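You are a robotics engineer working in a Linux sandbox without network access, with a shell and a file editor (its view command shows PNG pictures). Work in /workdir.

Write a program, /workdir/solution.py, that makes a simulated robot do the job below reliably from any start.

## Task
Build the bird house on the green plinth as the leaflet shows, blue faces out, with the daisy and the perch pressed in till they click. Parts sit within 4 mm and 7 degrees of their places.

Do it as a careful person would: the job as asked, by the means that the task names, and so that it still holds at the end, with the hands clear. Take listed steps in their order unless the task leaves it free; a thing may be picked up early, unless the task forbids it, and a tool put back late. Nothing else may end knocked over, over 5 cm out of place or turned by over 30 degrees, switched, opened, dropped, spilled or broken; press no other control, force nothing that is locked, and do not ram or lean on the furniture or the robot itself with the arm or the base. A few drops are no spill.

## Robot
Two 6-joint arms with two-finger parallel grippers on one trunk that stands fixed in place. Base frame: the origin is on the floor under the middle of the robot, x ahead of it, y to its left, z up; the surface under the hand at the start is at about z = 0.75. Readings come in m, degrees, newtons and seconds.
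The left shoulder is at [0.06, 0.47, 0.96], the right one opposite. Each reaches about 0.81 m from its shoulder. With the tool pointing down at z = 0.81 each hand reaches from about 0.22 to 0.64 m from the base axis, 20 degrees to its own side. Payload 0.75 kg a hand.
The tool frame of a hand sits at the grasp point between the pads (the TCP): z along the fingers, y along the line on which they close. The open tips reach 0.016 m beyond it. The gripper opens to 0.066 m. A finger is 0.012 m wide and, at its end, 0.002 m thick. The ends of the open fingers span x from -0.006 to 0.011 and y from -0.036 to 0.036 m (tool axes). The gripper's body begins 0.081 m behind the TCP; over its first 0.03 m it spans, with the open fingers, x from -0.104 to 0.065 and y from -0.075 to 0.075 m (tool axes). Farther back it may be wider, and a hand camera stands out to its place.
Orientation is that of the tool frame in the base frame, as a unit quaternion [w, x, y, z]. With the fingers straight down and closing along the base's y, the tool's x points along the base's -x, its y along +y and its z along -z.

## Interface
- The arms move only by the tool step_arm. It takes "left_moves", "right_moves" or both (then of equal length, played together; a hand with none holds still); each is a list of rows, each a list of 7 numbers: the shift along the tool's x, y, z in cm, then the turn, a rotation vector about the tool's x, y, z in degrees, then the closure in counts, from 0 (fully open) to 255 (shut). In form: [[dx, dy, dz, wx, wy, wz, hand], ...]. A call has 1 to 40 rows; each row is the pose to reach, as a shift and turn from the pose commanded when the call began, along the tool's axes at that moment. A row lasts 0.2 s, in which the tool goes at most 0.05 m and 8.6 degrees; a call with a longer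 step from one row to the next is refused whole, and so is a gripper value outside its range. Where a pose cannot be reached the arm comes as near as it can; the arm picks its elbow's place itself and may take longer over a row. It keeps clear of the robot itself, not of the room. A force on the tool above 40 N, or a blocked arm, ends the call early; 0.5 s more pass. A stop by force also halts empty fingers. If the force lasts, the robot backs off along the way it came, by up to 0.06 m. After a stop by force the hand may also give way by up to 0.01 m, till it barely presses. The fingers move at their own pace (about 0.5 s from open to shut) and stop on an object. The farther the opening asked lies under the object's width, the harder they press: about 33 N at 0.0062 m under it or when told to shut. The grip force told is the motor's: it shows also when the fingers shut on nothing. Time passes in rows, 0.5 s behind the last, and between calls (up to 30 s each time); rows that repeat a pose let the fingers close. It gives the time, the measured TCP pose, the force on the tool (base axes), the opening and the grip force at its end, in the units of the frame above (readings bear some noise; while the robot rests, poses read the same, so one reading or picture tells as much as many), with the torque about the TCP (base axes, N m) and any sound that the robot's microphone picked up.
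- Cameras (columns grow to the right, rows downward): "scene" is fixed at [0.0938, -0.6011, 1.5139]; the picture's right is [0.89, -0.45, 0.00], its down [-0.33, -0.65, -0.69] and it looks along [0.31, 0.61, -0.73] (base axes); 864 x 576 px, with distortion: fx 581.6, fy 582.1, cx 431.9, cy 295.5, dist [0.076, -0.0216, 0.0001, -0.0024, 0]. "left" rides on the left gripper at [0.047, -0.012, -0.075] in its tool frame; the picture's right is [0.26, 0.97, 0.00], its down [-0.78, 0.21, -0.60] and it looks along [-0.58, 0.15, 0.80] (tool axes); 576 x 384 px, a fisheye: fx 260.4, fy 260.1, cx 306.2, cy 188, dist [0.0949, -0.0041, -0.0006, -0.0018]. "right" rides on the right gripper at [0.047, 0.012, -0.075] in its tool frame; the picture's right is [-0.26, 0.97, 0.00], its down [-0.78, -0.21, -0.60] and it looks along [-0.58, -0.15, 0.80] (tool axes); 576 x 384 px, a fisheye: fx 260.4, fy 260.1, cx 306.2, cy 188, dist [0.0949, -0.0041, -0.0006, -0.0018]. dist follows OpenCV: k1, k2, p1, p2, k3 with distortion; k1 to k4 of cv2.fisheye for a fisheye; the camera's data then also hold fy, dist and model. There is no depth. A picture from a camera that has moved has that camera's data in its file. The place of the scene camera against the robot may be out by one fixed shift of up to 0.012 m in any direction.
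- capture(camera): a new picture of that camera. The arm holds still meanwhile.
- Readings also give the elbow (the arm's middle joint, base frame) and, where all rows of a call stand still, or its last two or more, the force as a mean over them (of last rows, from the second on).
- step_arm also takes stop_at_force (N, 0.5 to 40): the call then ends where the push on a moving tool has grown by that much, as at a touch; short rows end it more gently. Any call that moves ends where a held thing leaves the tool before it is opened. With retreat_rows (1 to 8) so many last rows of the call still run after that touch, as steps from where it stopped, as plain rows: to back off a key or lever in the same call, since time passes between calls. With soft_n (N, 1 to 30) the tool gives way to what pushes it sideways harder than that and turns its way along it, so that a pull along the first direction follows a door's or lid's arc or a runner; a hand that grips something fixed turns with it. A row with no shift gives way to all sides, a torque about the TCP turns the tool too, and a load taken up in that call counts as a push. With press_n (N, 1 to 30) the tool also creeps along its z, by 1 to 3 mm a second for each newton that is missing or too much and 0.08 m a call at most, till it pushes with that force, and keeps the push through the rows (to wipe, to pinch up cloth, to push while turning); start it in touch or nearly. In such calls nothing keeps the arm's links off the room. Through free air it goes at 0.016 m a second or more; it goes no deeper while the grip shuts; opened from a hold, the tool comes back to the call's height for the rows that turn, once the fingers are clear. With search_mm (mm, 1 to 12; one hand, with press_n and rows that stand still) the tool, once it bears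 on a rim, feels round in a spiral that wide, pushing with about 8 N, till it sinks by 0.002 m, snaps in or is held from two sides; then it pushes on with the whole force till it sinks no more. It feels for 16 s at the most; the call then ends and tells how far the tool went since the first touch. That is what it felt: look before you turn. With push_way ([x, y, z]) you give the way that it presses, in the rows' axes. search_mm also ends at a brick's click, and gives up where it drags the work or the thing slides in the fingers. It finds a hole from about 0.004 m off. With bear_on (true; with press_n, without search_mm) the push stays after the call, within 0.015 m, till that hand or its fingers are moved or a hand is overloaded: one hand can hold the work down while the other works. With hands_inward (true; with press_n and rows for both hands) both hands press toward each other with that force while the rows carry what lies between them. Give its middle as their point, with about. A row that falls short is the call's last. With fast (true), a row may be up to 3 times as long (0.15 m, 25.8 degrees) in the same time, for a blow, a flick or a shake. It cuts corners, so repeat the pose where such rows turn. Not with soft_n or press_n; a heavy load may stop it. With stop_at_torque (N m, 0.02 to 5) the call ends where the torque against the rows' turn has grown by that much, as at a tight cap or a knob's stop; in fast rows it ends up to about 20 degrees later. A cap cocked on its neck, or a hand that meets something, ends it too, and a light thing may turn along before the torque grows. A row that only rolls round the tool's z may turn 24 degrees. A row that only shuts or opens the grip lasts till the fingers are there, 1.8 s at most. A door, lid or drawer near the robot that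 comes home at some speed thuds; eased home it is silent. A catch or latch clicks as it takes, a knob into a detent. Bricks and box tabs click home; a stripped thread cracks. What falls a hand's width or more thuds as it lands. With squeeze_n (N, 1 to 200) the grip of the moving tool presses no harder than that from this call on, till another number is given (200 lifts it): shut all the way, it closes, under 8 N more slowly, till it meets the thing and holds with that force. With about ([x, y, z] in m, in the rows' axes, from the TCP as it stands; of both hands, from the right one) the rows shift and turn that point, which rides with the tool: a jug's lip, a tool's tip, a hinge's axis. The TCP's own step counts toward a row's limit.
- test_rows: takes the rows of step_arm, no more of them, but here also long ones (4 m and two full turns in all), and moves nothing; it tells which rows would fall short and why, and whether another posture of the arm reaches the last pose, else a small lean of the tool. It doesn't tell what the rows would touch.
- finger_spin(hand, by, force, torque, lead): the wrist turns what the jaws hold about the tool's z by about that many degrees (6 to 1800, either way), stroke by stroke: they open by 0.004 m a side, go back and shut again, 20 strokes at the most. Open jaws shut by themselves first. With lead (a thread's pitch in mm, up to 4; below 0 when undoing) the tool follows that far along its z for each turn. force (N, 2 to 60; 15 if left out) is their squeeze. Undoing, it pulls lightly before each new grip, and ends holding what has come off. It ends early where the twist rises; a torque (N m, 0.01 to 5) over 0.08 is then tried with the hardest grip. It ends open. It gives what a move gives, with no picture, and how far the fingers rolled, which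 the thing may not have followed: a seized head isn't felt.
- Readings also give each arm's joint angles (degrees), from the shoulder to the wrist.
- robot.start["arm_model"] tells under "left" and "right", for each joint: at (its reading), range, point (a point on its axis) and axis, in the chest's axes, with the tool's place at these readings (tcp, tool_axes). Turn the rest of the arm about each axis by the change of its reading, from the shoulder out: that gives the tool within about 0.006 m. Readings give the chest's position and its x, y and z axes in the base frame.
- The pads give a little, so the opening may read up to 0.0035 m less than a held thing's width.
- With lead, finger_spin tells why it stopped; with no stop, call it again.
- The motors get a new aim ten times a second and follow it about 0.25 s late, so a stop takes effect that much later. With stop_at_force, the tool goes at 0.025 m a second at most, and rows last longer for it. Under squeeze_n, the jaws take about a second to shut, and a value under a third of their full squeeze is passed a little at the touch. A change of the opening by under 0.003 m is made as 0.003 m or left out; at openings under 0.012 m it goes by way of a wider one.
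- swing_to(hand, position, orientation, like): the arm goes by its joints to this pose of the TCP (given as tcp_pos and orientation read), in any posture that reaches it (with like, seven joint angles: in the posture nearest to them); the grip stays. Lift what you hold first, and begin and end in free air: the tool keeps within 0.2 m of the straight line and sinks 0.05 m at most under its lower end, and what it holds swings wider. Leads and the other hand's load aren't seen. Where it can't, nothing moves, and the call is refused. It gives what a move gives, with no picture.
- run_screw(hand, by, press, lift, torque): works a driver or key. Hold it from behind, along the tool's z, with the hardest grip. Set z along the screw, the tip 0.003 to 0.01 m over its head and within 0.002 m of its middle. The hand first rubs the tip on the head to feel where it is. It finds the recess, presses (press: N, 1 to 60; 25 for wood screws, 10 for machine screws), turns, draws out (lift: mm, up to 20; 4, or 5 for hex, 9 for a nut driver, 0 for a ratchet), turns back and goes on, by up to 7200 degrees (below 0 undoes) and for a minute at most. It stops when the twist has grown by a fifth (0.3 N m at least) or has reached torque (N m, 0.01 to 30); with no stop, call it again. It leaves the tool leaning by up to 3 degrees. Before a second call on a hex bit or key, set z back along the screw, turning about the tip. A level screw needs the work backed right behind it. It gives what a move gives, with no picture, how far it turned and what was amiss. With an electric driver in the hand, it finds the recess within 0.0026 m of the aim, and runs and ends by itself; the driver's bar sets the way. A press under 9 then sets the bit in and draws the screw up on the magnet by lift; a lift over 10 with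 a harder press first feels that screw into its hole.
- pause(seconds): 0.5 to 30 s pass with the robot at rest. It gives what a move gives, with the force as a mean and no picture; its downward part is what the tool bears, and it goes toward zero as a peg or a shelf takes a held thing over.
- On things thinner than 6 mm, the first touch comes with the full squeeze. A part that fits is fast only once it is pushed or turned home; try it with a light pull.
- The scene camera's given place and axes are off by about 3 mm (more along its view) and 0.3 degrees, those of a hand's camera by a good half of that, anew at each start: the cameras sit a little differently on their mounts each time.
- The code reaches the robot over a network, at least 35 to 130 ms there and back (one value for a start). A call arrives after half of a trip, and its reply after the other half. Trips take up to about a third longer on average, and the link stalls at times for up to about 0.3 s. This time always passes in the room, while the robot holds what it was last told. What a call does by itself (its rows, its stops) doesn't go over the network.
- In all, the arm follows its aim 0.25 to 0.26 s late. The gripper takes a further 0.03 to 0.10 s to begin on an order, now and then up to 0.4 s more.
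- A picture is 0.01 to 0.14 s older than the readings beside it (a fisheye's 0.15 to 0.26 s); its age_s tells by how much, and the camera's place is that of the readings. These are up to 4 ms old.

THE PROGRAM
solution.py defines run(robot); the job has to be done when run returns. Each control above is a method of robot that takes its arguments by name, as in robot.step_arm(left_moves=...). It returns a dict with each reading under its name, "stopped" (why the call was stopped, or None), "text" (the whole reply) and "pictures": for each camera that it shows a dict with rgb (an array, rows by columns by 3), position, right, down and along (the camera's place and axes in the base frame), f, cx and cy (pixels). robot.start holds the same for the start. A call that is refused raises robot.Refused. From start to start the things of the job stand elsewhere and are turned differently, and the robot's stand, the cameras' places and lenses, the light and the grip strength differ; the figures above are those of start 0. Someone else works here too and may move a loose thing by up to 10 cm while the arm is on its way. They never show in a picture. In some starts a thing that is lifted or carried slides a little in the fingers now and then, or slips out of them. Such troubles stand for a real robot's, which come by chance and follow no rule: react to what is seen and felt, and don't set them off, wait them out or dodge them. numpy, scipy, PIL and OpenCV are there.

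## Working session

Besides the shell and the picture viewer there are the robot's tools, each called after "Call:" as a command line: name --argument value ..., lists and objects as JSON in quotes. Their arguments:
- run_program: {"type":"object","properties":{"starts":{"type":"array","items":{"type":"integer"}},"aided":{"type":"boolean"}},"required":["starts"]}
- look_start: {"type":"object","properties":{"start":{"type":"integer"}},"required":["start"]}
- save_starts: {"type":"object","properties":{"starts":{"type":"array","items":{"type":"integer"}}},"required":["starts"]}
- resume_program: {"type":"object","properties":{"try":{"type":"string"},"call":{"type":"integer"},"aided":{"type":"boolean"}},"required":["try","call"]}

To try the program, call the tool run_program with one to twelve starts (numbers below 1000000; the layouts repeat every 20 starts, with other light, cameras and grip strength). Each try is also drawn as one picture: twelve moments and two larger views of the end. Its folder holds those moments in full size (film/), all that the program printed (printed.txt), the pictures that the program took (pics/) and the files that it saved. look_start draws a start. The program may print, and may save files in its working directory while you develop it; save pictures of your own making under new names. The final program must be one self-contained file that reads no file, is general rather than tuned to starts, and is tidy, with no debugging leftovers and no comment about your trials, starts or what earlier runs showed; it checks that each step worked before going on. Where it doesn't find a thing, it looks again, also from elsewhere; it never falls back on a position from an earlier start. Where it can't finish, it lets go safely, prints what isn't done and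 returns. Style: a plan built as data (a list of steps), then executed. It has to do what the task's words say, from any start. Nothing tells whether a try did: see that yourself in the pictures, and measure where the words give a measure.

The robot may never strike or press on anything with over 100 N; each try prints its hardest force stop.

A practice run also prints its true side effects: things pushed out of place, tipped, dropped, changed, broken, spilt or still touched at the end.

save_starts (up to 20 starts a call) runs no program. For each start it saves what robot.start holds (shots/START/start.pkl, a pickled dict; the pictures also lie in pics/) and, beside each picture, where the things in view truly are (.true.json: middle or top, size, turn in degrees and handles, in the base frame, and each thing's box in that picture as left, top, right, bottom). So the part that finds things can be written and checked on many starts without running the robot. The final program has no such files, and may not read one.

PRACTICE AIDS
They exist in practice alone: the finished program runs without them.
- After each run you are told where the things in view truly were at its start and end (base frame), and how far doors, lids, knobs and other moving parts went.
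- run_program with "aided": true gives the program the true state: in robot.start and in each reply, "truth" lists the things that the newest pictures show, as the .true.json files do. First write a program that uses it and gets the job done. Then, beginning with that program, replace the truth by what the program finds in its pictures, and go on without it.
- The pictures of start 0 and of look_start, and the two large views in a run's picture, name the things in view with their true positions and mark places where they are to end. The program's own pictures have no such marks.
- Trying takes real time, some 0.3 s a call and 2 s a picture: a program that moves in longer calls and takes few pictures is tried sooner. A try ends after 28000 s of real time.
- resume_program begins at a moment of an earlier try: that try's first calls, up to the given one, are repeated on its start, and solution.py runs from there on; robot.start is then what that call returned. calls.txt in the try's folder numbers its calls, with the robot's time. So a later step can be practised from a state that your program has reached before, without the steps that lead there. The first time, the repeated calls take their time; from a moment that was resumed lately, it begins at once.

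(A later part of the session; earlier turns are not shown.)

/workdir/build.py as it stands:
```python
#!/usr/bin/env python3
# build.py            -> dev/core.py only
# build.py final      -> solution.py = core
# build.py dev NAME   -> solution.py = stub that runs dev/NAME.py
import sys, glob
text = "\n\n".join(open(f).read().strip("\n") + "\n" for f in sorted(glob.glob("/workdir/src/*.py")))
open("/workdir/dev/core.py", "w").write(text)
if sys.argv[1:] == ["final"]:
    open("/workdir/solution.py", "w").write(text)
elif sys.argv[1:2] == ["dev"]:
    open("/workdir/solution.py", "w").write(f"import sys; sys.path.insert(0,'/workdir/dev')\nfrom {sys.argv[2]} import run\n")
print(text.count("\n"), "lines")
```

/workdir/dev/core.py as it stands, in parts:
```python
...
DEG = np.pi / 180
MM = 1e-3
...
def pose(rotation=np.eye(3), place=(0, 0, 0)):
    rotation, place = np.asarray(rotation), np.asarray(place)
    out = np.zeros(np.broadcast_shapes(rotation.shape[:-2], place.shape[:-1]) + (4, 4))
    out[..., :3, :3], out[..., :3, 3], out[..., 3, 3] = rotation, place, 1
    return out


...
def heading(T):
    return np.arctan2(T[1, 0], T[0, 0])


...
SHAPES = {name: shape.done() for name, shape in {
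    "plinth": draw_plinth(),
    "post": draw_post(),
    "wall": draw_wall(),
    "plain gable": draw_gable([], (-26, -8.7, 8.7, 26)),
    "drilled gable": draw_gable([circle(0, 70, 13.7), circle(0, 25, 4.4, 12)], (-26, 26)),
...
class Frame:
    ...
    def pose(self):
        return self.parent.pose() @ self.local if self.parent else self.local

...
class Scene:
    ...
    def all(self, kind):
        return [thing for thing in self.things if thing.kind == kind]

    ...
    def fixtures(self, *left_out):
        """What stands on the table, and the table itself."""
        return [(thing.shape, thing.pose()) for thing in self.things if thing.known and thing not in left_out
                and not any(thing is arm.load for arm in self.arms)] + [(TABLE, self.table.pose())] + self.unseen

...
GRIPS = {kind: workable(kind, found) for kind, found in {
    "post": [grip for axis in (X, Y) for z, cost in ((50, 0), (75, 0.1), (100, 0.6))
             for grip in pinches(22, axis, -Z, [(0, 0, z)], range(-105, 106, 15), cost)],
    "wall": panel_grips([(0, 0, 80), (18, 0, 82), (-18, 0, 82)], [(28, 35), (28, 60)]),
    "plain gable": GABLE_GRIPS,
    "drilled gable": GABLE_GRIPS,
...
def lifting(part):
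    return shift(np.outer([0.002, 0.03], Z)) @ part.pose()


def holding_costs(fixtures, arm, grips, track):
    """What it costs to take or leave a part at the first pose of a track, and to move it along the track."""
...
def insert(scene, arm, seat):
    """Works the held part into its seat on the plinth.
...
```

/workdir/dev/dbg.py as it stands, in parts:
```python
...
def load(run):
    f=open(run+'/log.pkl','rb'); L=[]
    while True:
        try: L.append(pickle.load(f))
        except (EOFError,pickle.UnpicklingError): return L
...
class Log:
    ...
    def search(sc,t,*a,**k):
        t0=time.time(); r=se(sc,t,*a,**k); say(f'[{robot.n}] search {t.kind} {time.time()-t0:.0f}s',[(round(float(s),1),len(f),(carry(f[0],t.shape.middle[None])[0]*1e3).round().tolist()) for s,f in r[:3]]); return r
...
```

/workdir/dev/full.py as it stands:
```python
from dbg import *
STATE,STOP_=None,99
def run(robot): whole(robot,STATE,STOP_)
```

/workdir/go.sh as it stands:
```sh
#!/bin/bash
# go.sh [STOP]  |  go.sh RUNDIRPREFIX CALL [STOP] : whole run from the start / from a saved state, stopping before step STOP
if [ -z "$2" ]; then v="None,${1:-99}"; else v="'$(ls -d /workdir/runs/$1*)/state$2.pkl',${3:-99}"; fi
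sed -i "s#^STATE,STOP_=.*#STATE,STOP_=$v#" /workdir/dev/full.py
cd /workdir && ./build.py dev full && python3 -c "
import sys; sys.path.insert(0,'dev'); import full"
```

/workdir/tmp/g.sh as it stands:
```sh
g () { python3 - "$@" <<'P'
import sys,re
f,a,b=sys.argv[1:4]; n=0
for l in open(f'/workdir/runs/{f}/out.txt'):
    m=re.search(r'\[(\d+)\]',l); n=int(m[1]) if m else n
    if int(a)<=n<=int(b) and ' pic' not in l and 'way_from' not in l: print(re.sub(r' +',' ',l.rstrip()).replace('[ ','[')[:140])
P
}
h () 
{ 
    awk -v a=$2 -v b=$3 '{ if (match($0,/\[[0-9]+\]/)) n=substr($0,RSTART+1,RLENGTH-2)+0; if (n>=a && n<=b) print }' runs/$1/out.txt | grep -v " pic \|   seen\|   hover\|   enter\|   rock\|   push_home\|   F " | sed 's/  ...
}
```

Call:
run_program --starts '[218,201,206,213,200,202]' --aided true

```text
start 218: the program ran to its end; ended at 1542 s after 852 calls; force stops 0; side effects: none; picture: runs/062_start218/film.png
truly, at the start (base frame, m): bird house plinth middle [0.348, -0.109, 0.763], turned 88.0 degrees; grooved post middle [0.395, 0.134, 0.82], turned -76.0 degrees; grooved post middle [0.473, 0.153, 0.82], turned 14.0 degrees; grooved post middle [0.411, 0.071, 0.82], turned -76.0 degrees; grooved post middle [0.488, 0.09, 0.82], turned -166.0 degrees; side wall middle [0.335, 0.243, 0.81], turned -76.0 degrees; side wall middle [0.382, 0.255, 0.81], turned -76.0 degrees; drilled gable middle [0.432, 0.267, 0.841], turned -76.0 degrees; plain gable middle [0.476, 0.278, 0.841], turned -76.0 degrees; picket fence middle [0.402, -0.486, 0.792], turned -92.0 degrees; picket fence middle [0.455, -0.488, 0.792], turned -92.0 degrees; pitched roof middle [0.422, -0.327, 0.809], turned -92.0 degrees; daisy ring middle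 [0.331, -0.436, 0.767], turned -92.0 degrees; perch peg middle [0.331, -0.504, 0.79], turned -92.0 degrees; parts board middle [0.425, 0.183, 0.765], turned -76.0 degrees; parts board middle [0.4, -0.386, 0.761], turned -92.0 degrees
truly, at the end (base frame, m): bird house plinth middle [0.371, -0.094, 0.763], turned -22.0 degrees; grooved post middle [0.349, -0.014, 0.813], turned -112.0 degrees; grooved post middle [0.311, -0.107, 0.813], turned -22.0 degrees; grooved post middle [0.404, -0.145, 0.813], turned 68.0 degrees; grooved post middle [0.442, -0.052, 0.813], turned 158.0 degrees; side wall middle [0.33, -0.06, 0.823], turned -112.0 degrees; drilled gable middle [0.357, -0.126, 0.854], turned -22.0 degrees; plain gable middle [0.395, -0.033, 0.854], turned 158.0 degrees; picket fence middle [0.396, -0.18, 0.785], turned -22.0 degrees; picket fence middle [0.292, -0.138, 0.785], turned -22.0 degrees; pitched roof middle [0.376, -0.08, 0.908], turned -22.0 degrees; daisy ring middle [0.355, -0.132, 0.847], turned -22.0 degrees; perch peg middle [0.349, -0.147, 0.802], turned -23.0 degrees; parts board middle [0.4, -0.386, 0.761], turned -92.0 degrees; gel swatch tile middle [0.39, -0.6, 0.751], turned -90.0 degrees; art brush middle [0.29, -0.69, 0.755], turned -90.0 degrees
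truly, parts that move: thirty second key slides from 0 (shut) to 2 (open) mm: -0 at the start, -0 to -0 on the way, -0 at the end; sixty second key slides from 0 (shut) to 2 (open) mm: -0 at the start, -0 to -0 on the way, -0 at the end
left []

start 201: the program ran to its end; ended at 1620 s after 842 calls; force stops 0; side effects: none; picture: runs/062_start201/film.png
truly, at the start (base frame, m): bird house plinth middle [0.43, -0.088, 0.763], turned 176.0 degrees; grooved post middle [0.363, 0.161, 0.82], turned -96.0 degrees; grooved post middle [0.443, 0.153, 0.82], turned -6.0 degrees; grooved post middle [0.357, 0.097, 0.82], turned -96.0 degrees; grooved post middle [0.436, 0.088, 0.82], turned 174.0 degrees; side wall middle [0.344, 0.284, 0.81], turned -96.0 degrees; side wall middle [0.391, 0.279, 0.81], turned -96.0 degrees; drilled gable middle [0.443, 0.274, 0.841], turned -96.0 degrees; plain gable middle [0.488, 0.269, 0.841], turned -96.0 degrees; picket fence middle [0.415, -0.485, 0.792], turned -91.0 degrees; picket fence middle [0.468, -0.486, 0.792], turned -91.0 degrees; pitched roof middle [0.446, -0.293, 0.809], turned 175.0 degrees; daisy ring middle [0.315, -0.4, 0.767], turned 177.0 degrees; perch peg middle [0.371, -0.448, 0.767], turned -98.0 degrees; parts board middle [0.407, 0.197, 0.765], turned -96.0 degrees; parts board middle [0.412, -0.385, 0.761], turned -91.0 degrees
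truly, at the end (base frame, m): bird house plinth middle [0.37, -0.088, 0.763], turned -13.0 degrees; grooved post middle [0.313, -0.11, 0.814], turned -13.0 degrees; grooved post middle [0.336, -0.013, 0.813], turned -103.0 degrees; grooved post middle [0.433, -0.036, 0.813], turned 167.0 degrees; grooved post middle [0.41, -0.133, 0.813], turned 77.0 degrees; side wall middle [0.324, -0.06, 0.823], turned -103.0 degrees; drilled gable middle [0.362, -0.121, 0.854], turned -14.0 degrees; plain gable middle [0.385, -0.024, 0.854], turned 167.0 degrees; picket fence middle [0.407, -0.17, 0.785], turned -13.0 degrees; picket fence middle [0.298, -0.144, 0.785], turned -13.0 degrees; pitched roof middle [0.374, -0.072, 0.909], turned 167.0 degrees; daisy ring middle [0.361, -0.128, 0.847], turned -14.0 degrees; perch peg middle [0.357, -0.143, 0.802], turned -13.0 degrees; parts board middle [0.412, -0.385, 0.761], turned -91.0 degrees; gel swatch tile middle [0.39, -0.6, 0.751], turned -90.0 degrees; thirty second key middle [0.557, -0.659, 0.849], slid to -0.0 (shut 0.0, open 0.002)
truly, parts that move: thirty second key slides from 0 (shut) to 2 (open) mm: -0 at the start, -0 to -0 on the way, -0 at the end; sixty second key slides from 0 (shut) to 2 (open) mm: -0 at the start, -0 to -0 on the way, -0 at the end; glue nozzle turns from 0 (shut) to 120 (open) degrees: 120 at the start, 120 to 120 on the way, 120 at the end
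turn the plinth: the plinth is not where it was
left []

start 206: the program ran to its end; ended at 1487 s after 819 calls; force stops 0; side effects: none; picture: runs/062_start206/film.png
truly, at the start (base frame, m): bird house plinth middle [0.489, -0.01, 0.763], turned -87.0 degrees; grooved post middle [0.419, 0.231, 0.82], turned -95.0 degrees; grooved post middle [0.498, 0.223, 0.82], turned -5.0 degrees; grooved post middle [0.412, 0.166, 0.82], turned -95.0 degrees; grooved post middle [0.492, 0.159, 0.82], turned 175.0 degrees; side wall middle [0.398, 0.354, 0.81], turned -95.0 degrees; side wall middle [0.445, 0.349, 0.81], turned -95.0 degrees; drilled gable middle [0.497, 0.344, 0.841], turned -95.0 degrees; plain gable middle [0.542, 0.34, 0.841], turned -95.0 degrees; picket fence middle [0.468, -0.433, 0.792], turned -94.0 degrees; picket fence middle [0.52, -0.436, 0.792], turned -94.0 degrees; pitched roof middle [0.492, -0.274, 0.809], turned -94.0 degrees; daisy ring middle [0.398, -0.381, 0.767], turned -94.0 degrees; perch peg middle [0.36, -0.298, 0.763], turned -147.0 degrees; parts board middle [0.469, -0.333, 0.761], turned -94.0 degrees; parts board middle [0.462, 0.267, 0.765], turned -95.0 degrees
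truly, at the end (base frame, m): bird house plinth middle [0.405, -0.024, 0.763], turned -25.0 degrees; grooved post middle [0.435, -0.077, 0.813], turned 64.0 degrees; grooved post middle [0.388, 0.056, 0.813], turned -115.0 degrees; grooved post middle [0.345, -0.034, 0.813], turned -24.0 degrees; grooved post middle [0.478, 0.013, 0.813], turned 155.0 degrees; drilled gable middle [0.391, -0.056, 0.854], turned -26.0 degrees; plain gable middle [0.434, 0.035, 0.854], turned 155.0 degrees; picket fence middle [0.426, -0.112, 0.785], turned 154.0 degrees; picket fence middle [0.324, -0.064, 0.785], turned -26.0 degrees; pitched roof middle [0.412, -0.01, 0.908], turned -25.0 degrees; daisy ring middle [0.388, -0.062, 0.847], turned 154.0 degrees; perch peg middle [0.381, -0.076, 0.802], turned -27.0 degrees; gel swatch tile middle [0.44, -0.55, 0.751], turned -90.0 degrees; art brush middle [0.34, -0.64, 0.755], turned -90.0 degrees; parts board middle [0.469, -0.333, 0.761], turned -94.0 degrees; gel swatch tile middle [0.44, -0.64, 0.751], turned -90.0 degrees
truly, parts that move: thirty second key slides from 0 (shut) to 2 (open) mm: -0 at the start, -0 to -0 on the way, -0 at the end; sixty second key slides from 0 (shut) to 2 (open) mm: -0 at the start, -0 to -0 on the way, -0 at the end
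left []

start 213: the program ran to its end; ended at 1460 s after 802 calls; force stops 0; side effects: none; picture: runs/062_start213/film.png
truly, at the start (base frame, m): bird house plinth middle [0.329, 0.1, 0.763], turned 174.0 degrees; grooved post middle [0.321, 0.373, 0.82], turned -84.0 degrees; grooved post middle [0.401, 0.382, 0.82], turned 6.0 degrees; grooved post middle [0.328, 0.308, 0.82], turned -84.0 degrees; grooved post middle [0.408, 0.317, 0.82], turned -174.0 degrees; side wall middle [0.276, 0.489, 0.81], turned -84.0 degrees; side wall middle [0.323, 0.494, 0.81], turned -84.0 degrees; drilled gable middle [0.375, 0.5, 0.841], turned -84.0 degrees; plain gable middle [0.42, 0.505, 0.841], turned -84.0 degrees; picket fence middle [0.361, -0.277, 0.792], turned -86.0 degrees; picket fence middle [0.414, -0.273, 0.792], turned -86.0 degrees; pitched roof middle [0.366, -0.116, 0.809], turned -86.0 degrees; daisy ring middle [0.305, -0.251, 0.767], turned -121.0 degrees; perch peg middle [0.374, -0.22, 0.767], turned 10.0 degrees; parts board middle [0.356, 0.417, 0.765], turned -84.0 degrees; parts board middle [0.35, -0.177, 0.761], turned -86.0 degrees
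truly, at the end (base frame, m): bird house plinth middle [0.371, 0.121, 0.763], turned -31.0 degrees; grooved post middle [0.363, 0.203, 0.813], turned -121.0 degrees; grooved post middle [0.448, 0.151, 0.813], turned 149.0 degrees; grooved post middle [0.31, 0.117, 0.813], turned -31.0 degrees; grooved post middle [0.396, 0.065, 0.813], turned 59.0 degrees; side wall middle [0.337, 0.161, 0.823], turned -121.0 degrees; drilled gable middle [0.353, 0.091, 0.854], turned -31.0 degrees; plain gable middle [0.406, 0.177, 0.854], turned 148.0 degrees; picket fence middle [0.383, 0.032, 0.785], turned -31.0 degrees; picket fence middle [0.287, 0.09, 0.785], turned -31.0 degrees; pitched roof middle [0.38, 0.135, 0.908], turned -31.0 degrees; daisy ring middle [0.349, 0.085, 0.847], turned -31.0 degrees; perch peg middle [0.341, 0.071, 0.802], turned -31.0 degrees; thirty second key middle [0.507, -0.459, 0.849], slid to -0.0 (shut 0.0, open 0.002); sixty second key middle [0.507, -0.489, 0.849], slid to -0.0 (shut 0.0, open 0.002); parts board middle [0.356, 0.417, 0.765], turned -84.0 degrees
truly, parts that move: thirty second key slides from 0 (shut) to 2 (open) mm: -0 at the start, -0 to -0 on the way, -0 at the end; sixty second key slides from 0 (shut) to 2 (open) mm: -0 at the start, -0 to -0 on the way, -0 at the end
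left []

start 200: the program ran to its end; ended at 1477 s after 816 calls; force stops 0; side effects: none; picture: runs/062_start200/film.png
truly, at the start (base frame, m): bird house plinth middle [0.429, 0.044, 0.763], turned -77.0 degrees; grooved post middle [0.388, 0.292, 0.82], turned -84.0 degrees; grooved post middle [0.467, 0.3, 0.82], turned 6.0 degrees; grooved post middle [0.394, 0.227, 0.82], turned -84.0 degrees; grooved post middle [0.474, 0.236, 0.82], turned -174.0 degrees; side wall middle [0.343, 0.408, 0.81], turned -84.0 degrees; side wall middle [0.391, 0.413, 0.81], turned -84.0 degrees; drilled gable middle [0.442, 0.418, 0.841], turned -84.0 degrees; plain gable middle [0.487, 0.423, 0.841], turned -84.0 degrees; picket fence middle [0.438, -0.333, 0.792], turned -90.0 degrees; picket fence middle [0.491, -0.333, 0.792], turned -90.0 degrees; pitched roof middle [0.452, -0.173, 0.809], turned -90.0 degrees; daisy ring middle [0.364, -0.285, 0.767], turned -90.0 degrees; perch peg middle [0.351, -0.373, 0.767], turned 79.0 degrees; parts board middle [0.423, 0.336, 0.765], turned -84.0 degrees; parts board middle [0.432, -0.233, 0.761], turned -90.0 degrees
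truly, at the end (base frame, m): bird house plinth middle [0.372, 0.051, 0.763], turned -16.0 degrees; grooved post middle [0.438, 0.1, 0.813], turned 165.0 degrees; grooved post middle [0.315, 0.031, 0.813], turned -15.0 degrees; grooved post middle [0.411, 0.004, 0.813], turned 74.0 degrees; grooved post middle [0.342, 0.127, 0.813], turned -107.0 degrees; side wall middle [0.328, 0.079, 0.823], turned -105.0 degrees; drilled gable middle [0.363, 0.017, 0.854], turned -16.0 degrees; plain gable middle [0.39, 0.113, 0.854], turned 164.0 degrees; picket fence middle [0.407, -0.033, 0.785], turned -16.0 degrees; picket fence middle [0.299, -0.003, 0.785], turned -16.0 degrees; pitched roof middle [0.377, 0.065, 0.908], turned -16.0 degrees; perch peg middle [0.357, -0.005, 0.802], turned -16.0 degrees; art brush middle [0.29, -0.54, 0.755], turned -90.0 degrees; gel swatch tile middle [0.39, -0.45, 0.751], turned -90.0 degrees; gel swatch tile middle [0.39, -0.54, 0.751], turned -90.0 degrees; thirty second key middle [0.557, -0.509, 0.849], slid to -0.0 (shut 0.0, open 0.002)
truly, parts that move: thirty second key slides from 0 (shut) to 2 (open) mm: -0 at the start, -0 to -0 on the way, -0 at the end; sixty second key slides from 0 (shut) to 2 (open) mm: -0 at the start, -0 to -0 on the way, -0 at the end
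left []

start 202: the program ran to its end; ended at 1607 s after 873 calls; force stops 0; side effects: none; picture: runs/062_start202/film.png
truly, at the start (base frame, m): bird house plinth middle [0.402, 0.054, 0.763], turned 110.0 degrees; grooved post middle [0.368, 0.31, 0.82], turned -79.0 degrees; grooved post middle [0.447, 0.325, 0.82], turned 11.0 degrees; grooved post middle [0.38, 0.246, 0.82], turned -79.0 degrees; grooved post middle [0.459, 0.261, 0.82], turned -169.0 degrees; side wall middle [0.314, 0.422, 0.81], turned -79.0 degrees; side wall middle [0.361, 0.431, 0.81], turned -79.0 degrees; drilled gable middle [0.412, 0.441, 0.841], turned -79.0 degrees; plain gable middle [0.456, 0.449, 0.841], turned -79.0 degrees; picket fence middle [0.42, -0.335, 0.792], turned -90.0 degrees; picket fence middle [0.473, -0.335, 0.792], turned -90.0 degrees; pitched roof middle [0.435, -0.175, 0.809], turned -90.0 degrees; daisy ring middle [0.347, -0.287, 0.767], turned -90.0 degrees; perch peg middle [0.53, -0.392, 0.758], turned 141.0 degrees; parts board middle [0.4, 0.357, 0.765], turned -79.0 degrees; parts board middle [0.415, -0.235, 0.761], turned -90.0 degrees
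truly, at the end (base frame, m): bird house plinth middle [0.368, 0.052, 0.763], turned -13.0 degrees; grooved post middle [0.431, 0.104, 0.813], turned 167.0 degrees; grooved post middle [0.311, 0.029, 0.813], turned -13.0 degrees; grooved post middle [0.409, 0.007, 0.813], turned 76.0 degrees; grooved post middle [0.334, 0.127, 0.813], turned -103.0 degrees; drilled gable middle [0.36, 0.018, 0.854], turned -13.0 degrees; plain gable middle [0.383, 0.116, 0.854], turned 167.0 degrees; picket fence middle [0.406, -0.03, 0.785], turned -13.0 degrees; picket fence middle [0.297, -0.004, 0.785], turned -13.0 degrees; pitched roof middle [0.371, 0.066, 0.908], turned -13.0 degrees; daisy ring middle [0.359, 0.011, 0.847], turned 167.0 degrees; perch peg middle [0.355, -0.004, 0.802], turned 167.0 degrees; art brush middle [0.29, -0.54, 0.755], turned -90.0 degrees; gel swatch tile middle [0.39, -0.45, 0.751], turned -90.0 degrees; gel swatch tile middle [0.39, -0.54, 0.751], turned -90.0 degrees; parts board middle [0.4, 0.357, 0.765], turned -79.0 degrees
truly, parts that move: thirty second key slides from 0 (shut) to 2 (open) mm: -0 at the start, -0 to -0 on the way, -0 at the end; sixty second key slides from 0 (shut) to 2 (open) mm: -0 at the start, -0 to -0 on the way, -0 at the end
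fit a perch to the drilled gable: the perch is not where it was
left []
```

```bash
cd /workdir; cp -r src tmp/src_2000; cat tmp/bm.py | head -30; python tmp/bm.py | grep -o "06[0-9]/[0-9]*:[^/]*@[0-9]*"; for s in 201 202; do grep -B5 -A6 '^!!!' runs/062_start$s/out.txt | sed 's/  */ /g' | cut -c1-150; done; export OMP_NUM_THREADS=1; (python dev/stress.py 4000 4020 2 > tmp/s_a.txt 2>&1 &) ; (python dev/stress.py 4001 4020 2 > tmp/s_b.txt 2>&1 &)
```

```text
import glob,re,sys,pickle,numpy as np
sys.path.insert(0,'dev')
rows={}
for d in sorted(glob.glob('runs/0[3-9]*_start*')):
    if int(d[5:8])<39: continue
    try: f=open(d+'/log.pkl','rb')
    except: continue
    seen={}
    n=0
    while True:
        try: name,kw,r=pickle.load(f)
        except Exception: break
        n+=1
        for t in r.get('truth') or []:
            if 'centre' in t and t['name'] in('parts board','leaflet'):
                c=np.array(t['centre']); k=t['name'][:1]+('L' if c[1]>0.05 else 'R')
                seen.setdefault(k,[]).append((n,c,t.get('yaw_deg',t.get('yaw',0))))
    s=int(d.split('start')[1])
    if n>200 and seen:
        out=[]
        for k,v in sorted(seen.items()):
            dist=[np.linalg.norm(c-v[0][1]) for _,c,_ in v]
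            if max(dist)>0.002: out.append(f'{k} {dist[-1]*1e3:.0f}mm@{v[int(np.argmax(np.array(dist)>0.002))][0]}')
        rows.setdefault(s%20,[]).append(f'{d[5:8]}/{s}:'+(','.join(out) or '-'))
for k in sorted(rows): print(k,' '.join(rows[k]))
062/202:lR 3mm@565
061/203:pR 2mm@559
=== [85] 242s step 1 turn the plinth cpu 68
 [85] 324s best_stand (82s) [ 0.36 -0.09] -9
 [85] 327s stroke (1s) right 10deg@[-78. -33. 27.]w34 [ 0.42 -0.09] 175 -> [ 0.36 -0.09] -9
 [88] TRUTH bird house plinth [372. -70. 763.] 176.0 0
[90] r pic plinth:384/0.10!0.6 roof:123/0.95 leftbo:67/0.93 rightb:77/0.51!0.3
!!! [90] 343s the plinth is not where it was
 [90] 343s recover
[94] r pic plinth:275/0.19!0.8 roof:236/0.88 leftbo:78/0.98 rightb:134/0.86 daisy:53/0.87 perch:42/0.74
[97] r pic plinth:291/0.16!0.8 roof:29/0.97 leftbo:101/0.90 post:131/0.92 rightb:45/0.87
[100] r pic plinth:336/0.16!0.7 roof:82/0.98 leftbo:198/0.83 post:31/0.73 post:41/0.81 post:78/0.93 post:126/0.80 wall:23/0.74 drille:89/0.81 plaing:5
 [100] 355s is_there (12s) plinth False
 [100] 355s hunt plinth [422. -92. 763.]
=== [516] 893s step 10 fit a perch to the drilled gable cpu 147
 [516] 900s way_from_table (7s) 25.5 right 80deg@[-1. 5. 18.]w11 > 90deg@[-5. -2. 24.]w49
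[522] r pic perch:134/0.62 rightb:95/0.76 fence:23/0.20!0.7
[525] r pic perch:150/0.70 rightb:83/0.82 fence:37/0.00!0.7
 [531] 917s pick_up failed: the perch is not where it was
!!! [531] 917s the perch is not where it was
 [531] 918s recover
[540] r pic perch:124/0.80 roof:55/0.91 rightb:218/0.67 fence:190/0.87 fence:191/0.59 daisy:63/0.96
[543] r pic perch:94/0.68 roof:22/1.00 rightb:234/0.70 fence:151/0.83 fence:162/0.83 daisy:44/0.96
[546] r pic perch:76/0.72 plinth:38/0.99 roof:196/0.96 leftbo:15/0.94 post:21/0.65 rightb:269/0.74 fence:67/0.84 fence:127/0.84
 [546] 935s is_there (14s) perch True
=== [546] 935s step 10 fit a perch to the drilled gable cpu 156
```

```bash
cd /workdir; python - <<'E'
import sys; sys.path.insert(0,'dev')
from dbg import load
import numpy as np
np.set_printoptions(precision=1,suppress=True,linewidth=200)
for run,a,b in (('062_start202',522,534),('061_start184',533,543)):
    log=load('runs/'+run); print(run)
    for i in range(a,b):
        n,k,r=log[i]
        t=[(np.array(t['centre'])*1e3).round(1).tolist() for t in r.get('truth') or [] if 'perch' in t['name']] if n=='capture' else ''
        if 'right_tcp_pos' in r: print(i+1,n,np.array(r['right_tcp_pos'])*1e3,np.array(r['right_ft_force']),r['right_width'],t)
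        else: print(i+1,n,t)
E
. tmp/g.sh; h 062_start202 546 640 | head -12;  h 061_start184 555 640 | head; grep -A7 'step 11' runs/061_start215/out.txt | head -8 | cut -c1-150
```

```text
062_start202
523 capture [[530.0, -392.0, 758.0]]
524 step_arm [ 531.  -384.6  785.2] [2.8 0.5 0.1] 0.0189 
525 pause [ 531.  -384.5  785.3] [ 1.9 -0.2 -0.9] 0.0189 
526 capture [[530.0, -392.0, 758.0]]
527 step_arm [ 536.5 -385.4  767.6] [ 2.8 -0.1  1.3] 0.0189 
528 step_arm [ 536.5 -385.4  767.5] [-2.7  0.   5.4] 0.0187 
529 step_arm [ 536.6 -385.5  767.6] [-2.4  1.2  4.8] 0.0191 
530 step_arm [ 536.6 -385.5  767.5] [-6.5 -0.1 11. ] 0.0189 
531 step_arm [ 536.7 -385.5  767.4] [-5.4  1.5 12.4] 0.0189 
532 step_arm [ 537.  -385.7  767.2] [ 2.   2.1 10.3] 0.0133 
533 step_arm [ 536.2 -385.9  767.3] [1.4 1.3 6.8] 0.0133 
534 step_arm [ 537.7 -387.5  767.7] [-0.1  1.5  6.2] 0.0193 
061_start184
534 step_arm [ 458.5 -541.9  811.3] [ 2.9 -0.4 -0.9] 0.0185 
535 pause [ 458.4 -541.8  811.3] [ 3.9  0.4 -1. ] 0.0185 
536 capture [[471.0, -546.0, 758.0]]
537 step_arm [ 461.9 -544.6  787.4] [-1.2  0.2 -0.7] 0.0185 
538 pause [ 462.  -544.6  787.6] [-0.3  0.1 -1.1] 0.0185 
539 capture [[471.0, -546.0, 758.0]]
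540 step_arm [ 473.6 -553.   775.5] [ 5.  -1.  10.2] 0.0178 
541 step_arm [ 473.8 -552.8  775.9] [-2.7  1.2  0.4] 0.0185 
542 step_arm [ 474.2 -553.1  776.9] [-0.1  0.3  1.6] 0.0 
543 step_arm [ 474.3 -552.8  776.9] [-0.3 -0.2 -1.5] 0.0 
 [546] 935s is_there (14s) perch True
=== [546] 935s step 10 fit a perch to the drilled gable cpu 156
 [546] 941s way_from_table (6s) 21.0 right 90deg@[-1. 5. 19.]w11 > 90deg@[-5. -2. 24.]w49
 [563] 962s pick_up (21s) [0.62 -2.69 0.49]mm [-0.08 -0.13 -0.02]deg w9.5
 [563] 968s way_from_hand (6s) 12.7 right 90deg@[-2. 7. 19.]w11 > 90deg@[-5. -2. 24.]w49
 [583] 1003s hand_over (35s) [-1.57 0.91 0.1 ]mm [0.15 -0.04 0.2 ]deg w47.9
 [583] 1004s way_from_hand (1s) 7.5 left 90deg@[-3. -3. 24.]w49 > 60deg@[2. 4. 29.]w11
 [603] 1034s hand_over (29s) [0.15 0.55 0.73]mm [0.7 -0.35 -0.01]deg w9.5
 [603] 1034s way_from_hand (0s) 2.1 right 61deg@[2. 4. 28.]w11 > None
 steady plain gable 30deg@[0. 0. 132.]w6
 [555] 1011s is_there (12s) perch True
=== [555] 1011s step 10 fit a perch to the drilled gable cpu 171
 [555] 1016s way_from_table (5s) 21.5 right 90deg@[0. 5. 24.]w49 > 120deg@[2. -3. 15.]w11
 [568] 1030s pick_up (14s) [-0.71 1.51 -0.34]mm [0.17 0.13 -0.33]deg w47.9
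 [568] 1034s way_from_hand (4s) 17.6 right 90deg@[1. 4. 25.]w49 > 120deg@[-3. -2. 15.]w11
 [587] 1069s hand_over (35s) [0.19 0.03 0.05]mm [-0.09 0.09 -0. ]deg w12.3
 [587] 1070s way_from_hand (1s) 10.2 left 120deg@[-4. -2. 15.]w11 > 50deg@[-3. 3. 29.]w11
 [605] 1094s hand_over (24s) [-0.37 0.67 -0.64]mm [0.39 -0.05 0. ]deg w9.8
 [605] 1094s way_from_hand (0s) 3.1 right 50deg@[-3. 3. 30.]w11 > None
 steady plain gable 30deg@[0. 0. 132.]w6
=== [608] 1122s step 11 fit a daisy to the drilled gable cpu 170
  [608] 1123s way_from_table (0s) 9.6 right 20deg@[ 1. -2. 19.]w49 > None
[613] r pic daisy:120/0.11!0.6 roof:52/0.98 rightb:250/0.77 fence:181/0.88 fence:164/0.77
  [613] 1130s pick_up failed: the daisy is not where it was
!!! [613] 1130s the daisy is not where it was
  [613] 1130s recover
[617] r pic daisy:123/0.94 roof:178/0.90 rightb:259/0.90 fence:142/0.88 fence:127/0.78
[620] r pic daisy:124/0.95 roof:52/0.99 rightb:204/0.84 fence:104/0.86 fence:128/0.79
```

```bash
cd /workdir; sleep 420; cut -c1-150 tmp/s_a.txt tmp/s_b.txt
```

```text
4000 L0  (0.374 +0.040 -17) ok 74s
4002 L2 perch moved -47,-32 (0.365 +0.058 -12) ok 64s
4004 L4 left board moved 43,15 (0.373 -0.086 -13) pe> pe> ok 77s 
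      7:HIT left post -5 push_down<push_home<insert 
      10:HIT right table -6 pinch<pinch_<take
4006 L6  (0.406 -0.027 -24) wa> wa> ok 68s 
      7:HIT left post -5 push_down<push_home<insert 
      10:HIT right drilled gable -5 enter<try_entry<press_in
4008 L8 daisy moved 28,-25 (0.358 +0.030 -15) ok 61s
4010 L10  (0.373 +0.049 -18) ok 60s 
      10:HIT right table -4 pinch<pinch_<take
4001 L1  (0.363 -0.080 -13) ok 68s 
      10:HIT right right board -4 pinch<pinch_<take
4003 L3  (0.401 +0.035 -20) ok 61s 
      10:HIT right right board -4 pinch<pinch_<take
4005 L5 plinth moved 33,1 (0.373 +0.064 -18) ok 62s
4007 L7 perch moved 13,22 (0.365 +0.069 -16) ok 65s 
      10:HIT right drilled gable -4 enter<try_entry<press_in
4009 L9  (0.370 +0.063 -15) ok 63s 
      10:HIT right right board -6 pinch<pinch_<take
4011 L11 roof moved -99,2 (0.367 +0.006 -21) perch=inf perch=inf perch=inf perch=inf FAILED [10, 11, 12, 13, 14] 45s 
      10:!!! no hand can take the perch
4013 L13  (0.355 +0.117 -9) pe> pe> ok 65s
```

```bash
cd /workdir; python - <<'E'
import glob,re
for d in sorted(glob.glob('runs/0[4-9]*_start*')):
    try: L=open(d+'/out.txt').read().split('\n')
    except: continue
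    if d[5:8] in('050','055'): continue
    step='?';out=[]
    for l in L:
        m=re.search(r'=== \[\d+\] \d+s step (\d+)',l)
        if m: step=m[1]
        m=re.search(r'\[(\d+)\] TRUTH (.*?) \[(.*?)\]',l)
        if m: out.append(f's{step}@{m[1]}:{m[2].split()[-1]}')
    if out: print(d[5:8],d.split('start')[1],' '.join(out)[:150])
E
grep -n "TRUTH" -B8 dev/dbg.py | cut -c1-220 | head -30
```

```text
041 5 s1@90:plinth
042 26 s0@100:roof
042 32 s9@503:plinth s9@503:post s9@503:post s9@503:post s9@503:post s9@503:wall s9@504:plinth s9@504:post s9@504:post s9@504:post s9@504:post s9@504:wall s9
046 55 s8@490:plinth s8@490:post s8@490:post s8@490:post s8@490:wall s8@490:wall
046 59 s0@98:roof
048 63 s1@119:roof s1@121:roof s10@590:ring
049 71 s11@599:ring
049 80 s0@48:roof s11@593:roof s11@594:roof s11@604:roof s11@606:roof
051 83 s1@119:roof s1@120:roof s6@451:wall s6@692:post s6@705:post s6@728:post
053 139 s1@145:plinth
057 163 s1@118:roof s1@119:roof
057 178 s1@138:post s1@138:post s1@138:post s1@138:post s1@139:post s1@139:post s1@139:post s1@139:post s1@140:post s1@140:post s1@140:post s1@140:post s1@142
058 175 s10@619:plinth s10@619:post s10@619:post s10@619:gable s10@620:wall s10@622:post s10@622:post s10@622:wall s10@622:wall s10@622:gable s10@622:gable s1
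061 215 s10@546:ring
062 201 s1@88:plinth
062 213 s0@62:roof
193-    last={}
194-    def truth(r):
195-        for t in r.get('truth') or []:
196-            if 'centre' not in t: continue
197-            c=np.array(t['centre']); L=last.setdefault(t['name'],[])
198-            if not any(length(c-p)<.006 for p in L):
199-                kinds=[k for k in SHAPES if k.split()[-1] in t['name']]
200-                mine=[th for th in sc.things if th.kind in kinds and th.known]
201:                if mine and not any(a.load in mine for a in sc.arms) and not any(length(th.middle()-c)<.022 for th in mine): say(f'  [{robot.n}] TRUTH',t['name'],(c*1e3).round(),t.get('yaw'),t.get('tilt'))
```

```bash
cd /workdir; while pgrep -f stress.py >/dev/null; do sleep 5; done; grep -A3 "^401[2-9]" tmp/s_a.txt | cut -c1-150; grep -A3 "^401[5-9]" tmp/s_b.txt | cut -c1-150; cat src/72*
```

```text
4012 L12 left board moved 50,37 (0.375 +0.031 -20) ok 63s
4014 L14 perch moved 31,52 (0.383 -0.026 -8) pe> pe> ok 67s
4016 L16  (0.390 -0.031 -11) ok 67s
4018 L18 perch moved -11,27 (0.380 -0.103 -28) wa> ok 98s 
      12:HIT right daisy -6 enter<insert<do 
      12:HIT right daisy -5 enter<insert<do
4015 L15 plinth moved -35,-11 (0.417 +0.070 -48) wa> ok 62s 
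      14:!!! the plinth is not where it was
4017 L17 daisy moved -6,92 (0.359 +0.012 -0) pe> pe> daisy=23 da> da> ok 78s 
      10:HIT right right board -4 pinch<pinch_<take
4019 L19 plinth moved 51,32 (0.408 +0.133 -48) ok 74s
# -------------------------------------------------------------------------------- looking for things

QUARTERS = turn(Z, np.arange(4) * 90 * DEG)
# How each loose part can rest on a level surface, and after how many degrees it looks the same.
RESTS = {
    "roof": ([SAME], 180),
    "daisy": ([SAME, turn(X, np.pi)], 45),
    "perch": ([UPRIGHT], 360),
    "post": ([SAME, *UPRIGHT @ QUARTERS], 360),
    **{kind: ([UPRIGHT, UPRIGHT.T], 360) for kind in ("wall", "plain gable", "drilled gable", "fence")},
}
# After a fall, the roof may also lie on a side or an end, or lean on something.
TUMBLED = {**RESTS, "roof": ([*turn(Y, np.linspace(0, np.pi, 8)), UPRIGHT], 360)}
PERCH_BLOCK = shift(np.array([120, -66, 16]) * MM)
TABLE_EDGE = 0.2


def ground(scene, thing, centre, reach, step):
    """A grid of the places within reach of a centre where a thing could lie."""
    xy = centre[:2] + np.array([*product(*(np.arange(-r, r, step) for r in np.broadcast_to(reach, 2)))])
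    places = np.c_[xy, np.full(len(xy), scene.table.pose()[2, 3])]
    heights, tops = np.r_[1:40:2, 42:100:5] * MM, np.zeros(len(xy))
    for other in scene.things if thing.kind in RESTS else ():
        if other.known and other is not thing:
            gaps = other.shape.distance(carry(inverse(other.pose()), places[:, None] + heights[:, None] * Z))
            if other.kind in ROUGH:
                tops[gaps.min(1) < ROUGH[other.kind] * thing.small] = np.inf
            else:
                tops = np.maximum(tops, ((gaps < 0) * (heights + MM)).max(1))
    return (places + tops.clip(0, 1)[:, None] * Z)[(tops < 0.035) & (xy[:, 0] > TABLE_EDGE)]


def foot(shape, T):
    """The point under a shape's middle, at the height of its lowest point."""
    return np.r_[carry(T, shape.middle[None])[0, :2], carry(T, shape.skin)[:, 2].min()]


def resting_poses(scene, thing, centre, reach):
    """The ways in which a thing may rest within reach of a centre, and how far off the best may be."""
    rests, period = (TUMBLED if thing.parent else RESTS).get(thing.kind, ([SAME], 360))
    step = 0.003 + 0.06 * thing.shape.size
    angle = min(15 * DEG, 1.5 * step / thing.shape.size)
    centred = [shift(-foot(thing.shape, T)) @ T for T in rests]
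    turns = (turn(Z, np.arange(0, period * DEG, angle))[:, None] @ np.array(centred)).reshape(-1, 4, 4)
    poses = (shift(ground(scene, thing, centre, reach, step))[:, None] @ turns).reshape(-1, 4, 4)
    deviations = np.r_[step / 2, step / 2, 0.002, 8 * DEG, 8 * DEG, angle / 2]
    return poses, deviations * (1 if thing.kind in RESTS else LEVEL)


def axes_of(shape, T):
    """The base frame's axes, at the middle of a shape."""
    return shift(carry(T, shape.middle[None])[..., 0, :])


def evidence(shape, T, deviations, sights):
    """Fits a shape near pose T in several pictures: the total score, and the poses of the good fits."""
    into = adjoint(inverse(T) @ axes_of(shape, T))
    covariance = into * np.square(deviations + spread(1.5, 0.4)) @ into.T
    fits = [(view.fit(shape, eye @ T, eye @ T, covariance, screens, (5, 3.5, 2.5, 2)), eye)
            for view, eye, screens in sights]
    good = sorted((fit for fit in fits if fit[0].good), key=lambda fit: -fit[0].score)
    return sum(match.score for match, _ in fits), [inverse(eye) @ match.pose for match, eye in good]


def search(scene, thing, photos, centre, reach, shape=None):
    """The places where pictures seem to show a thing at rest, as (score, good fits), the best first."""
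    shape = shape or thing.shape
    poses, deviations = resting_poses(scene, thing, centre, reach)
    if not len(poses):
        return []
    sights = [photo.sight(scene.in_sight(thing)) for photo in photos]

    def scatter(poses, times=1):
        axes = axes_of(shape, poses)
        return axes @ motion(scene.dice.normal(size=(len(poses), 6)) * deviations * times) @ inverse(axes) @ poses

    def weigh(T):
        score, fits = evidence(shape, T, deviations, sights)
        again = evidence(shape, fits[0], deviations, sights) if 0 < len(fits) < len(sights) else (score, fits)
        return again if again[0] > score else (score, fits)

    poses = np.r_[poses, scatter(np.repeat(poses, 15000 // len(poses), 0), 2)]
    guesses = [*shortlist(shape, poses, sights, 24 if thing.small else 8, 0.012 + 0.03 * shape.size, scatter)]
    guesses += [board.pose() @ PERCH_BLOCK for board in scene.all("right board") if thing.kind == "perch"]
    places = []
    for score, fits in sorted(map(weigh, guesses), key=lambda find: -find[0]):
        if fits and all(apart(fits[0], other[0], shape.middle)[0] > shape.size for _, other in places):
            places.append((score, fits))
    return places


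def set_down(scene, thing, T, doubt=3):
    """Notes that a thing rests at about pose T. A loose part may lie askew on an edge."""
    thing.homes = []
    if thing.shape.round:
        T = T @ turn(Z, np.arctan2(-T[2, 0], T[2, 1]))
    if thing.kind in RESTS:
        thing.put(scene.table, T, spread(doubt, doubt * 0.05 / thing.shape.size), axes_of(thing.shape, T))
    else:
        flat = shift([*T[:2, 3], scene.table.pose()[2, 3]]) @ turn(Z, heading(T))
        thing.put(scene.table, flat, spread(doubt, doubt / 2) * LEVEL)


def look_round(scene, point, distance, count, things=(), arm=None, places=None, doubtful=()):
    """Pictures from several sides of things or places about a point, by default with the nearer arm."""
    arm, before, photos = arm or scene.arms[int(point[1] < 0)], [], []
    scene.park(scene.other(arm))
    for _ in range(count):
        before.append(scene.face(arm, point, distance, things, before, places))
        photos += scene.observe([arm], doubtful)
    return photos


def look_further(scene, thing, photos, centre, reach):
    """Pictures of the places that the pictures so far show least."""
    places = ground(scene, thing, centre, reach, 0.02) + 0.008 * Z
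    if not len(places):
        raise Trouble(f"the {thing.kind} is off the table")
    looks, distance = np.zeros(len(places)), 0.17 + 14 * thing.shape.size ** 2
    for view, eye, screens in (photo.sight(scene.in_sight(thing)) for photo in photos):
        points = carry(eye, places)
        looks += view.visible(points, screens) * np.minimum(1, (1.25 * distance / length(points)) ** 3)
    near = length(places[:, None] - places) < 0.08
    need = 0.4 ** looks * np.exp(-length(places[:, :2] - centre[:2]) / np.max(reach))
    best = np.argmax(near @ need * scene.dice.uniform(0.7, 1, len(places)))
    wanted = scene.dice.choice(places, 60, p=need * near[best] / (need @ near[best]))
    return look_round(scene, wanted.mean(0), distance, 2, places=wanted)


def locate(scene, thing, centre, reach, photos=(), shape=None):
    """Finds a thing on the table, if need be with more pictures, and in the end farther afield.

    A small one is then seen from close by.
    """
    photos, thing.known, refuted = list(photos), False, []
    for attempt in range(12):
        reach += 0.025 * (attempt > 6)
        if attempt or not photos:
            photos += look_further(scene, thing, photos, centre, reach)
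        latest = photos[-2 if thing.small and attempt else -8:]
        finds = [(score, fits, carry(fits[0], thing.shape.middle[None])[0])
                 for score, fits in search(scene, thing, latest, centre, reach, shape) if score > 2.5]
        finds = [find for find in finds if sum(length(find[2] - place) < 0.02 for place in refuted) < 2]
        for score, fits, middle in finds[:2]:
            if thing.small:
                spots = carry(fits[0], thing.shape.spots[::8])
                close = look_round(scene, middle, 0.11 + thing.shape.size, 3, places=spots)
                score, fits = (search(scene, thing, close, middle, 0.015) or [(0, [])])[0]
                refuted += [middle] * (2 if score < 5 else 1)
            if score > 8 and len(fits) > 1:
                return set_down(scene, thing, fits[0])
    raise Trouble(f"the {thing.kind} is nowhere to be seen")
```

```bash
cd /workdir; cat > tmp/d2.py <<'E'
import sys,re,pickle; sys.path[:0]=['dev','tmp']
from ov import *
import core, dbg
from dbg import desc
np.set_printoptions(precision=1,suppress=True,linewidth=220)
def ld(f):
    sc=pickle.load(open(f,'rb'))
    for t in sc.things: t.shape=SHAPES[t.kind]
    return sc
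sc=ld('tmp/stress/4011_1.pkl'); part,=sc.all('perch')
f=lambda T:f'({T[0,3]*1e3:.0f} {T[1,3]*1e3:.0f} {heading(T)/DEG:.0f})'
print([(t.kind,f(t.pose())) for t in sc.things if t.parent is sc.table])
for b in (-2,-4,-6,-8,-12):
    core.BRUSH=b*MM
    print(b,[int(np.isfinite(holding_costs(sc.fixtures(part),arm,GRIPS['perch'],lifting(part))).sum()) for arm in sc.arms])
E
python tmp/d2.py
```

```text
[('plinth', '(367 6 -21)'), ('roof', '(336 -225 90)'), ('left board', '(401 285 -95)'), ('right board', '(414 -288 -90)'), ('leaflet', '(654 -244 -90)'), ('lamp', '(598 -578 -91)'), ('daisy', '(345 -339 -1)'), ('perch', '(330 -268 -89)')]
-2 [0, 0]
-4 [0, 43]
-6 [0, 61]
-8 [0, 146]
-12 [0, 245]
```

```bash
cd /workdir; ./go.sh
```

```text
2612 lines
```

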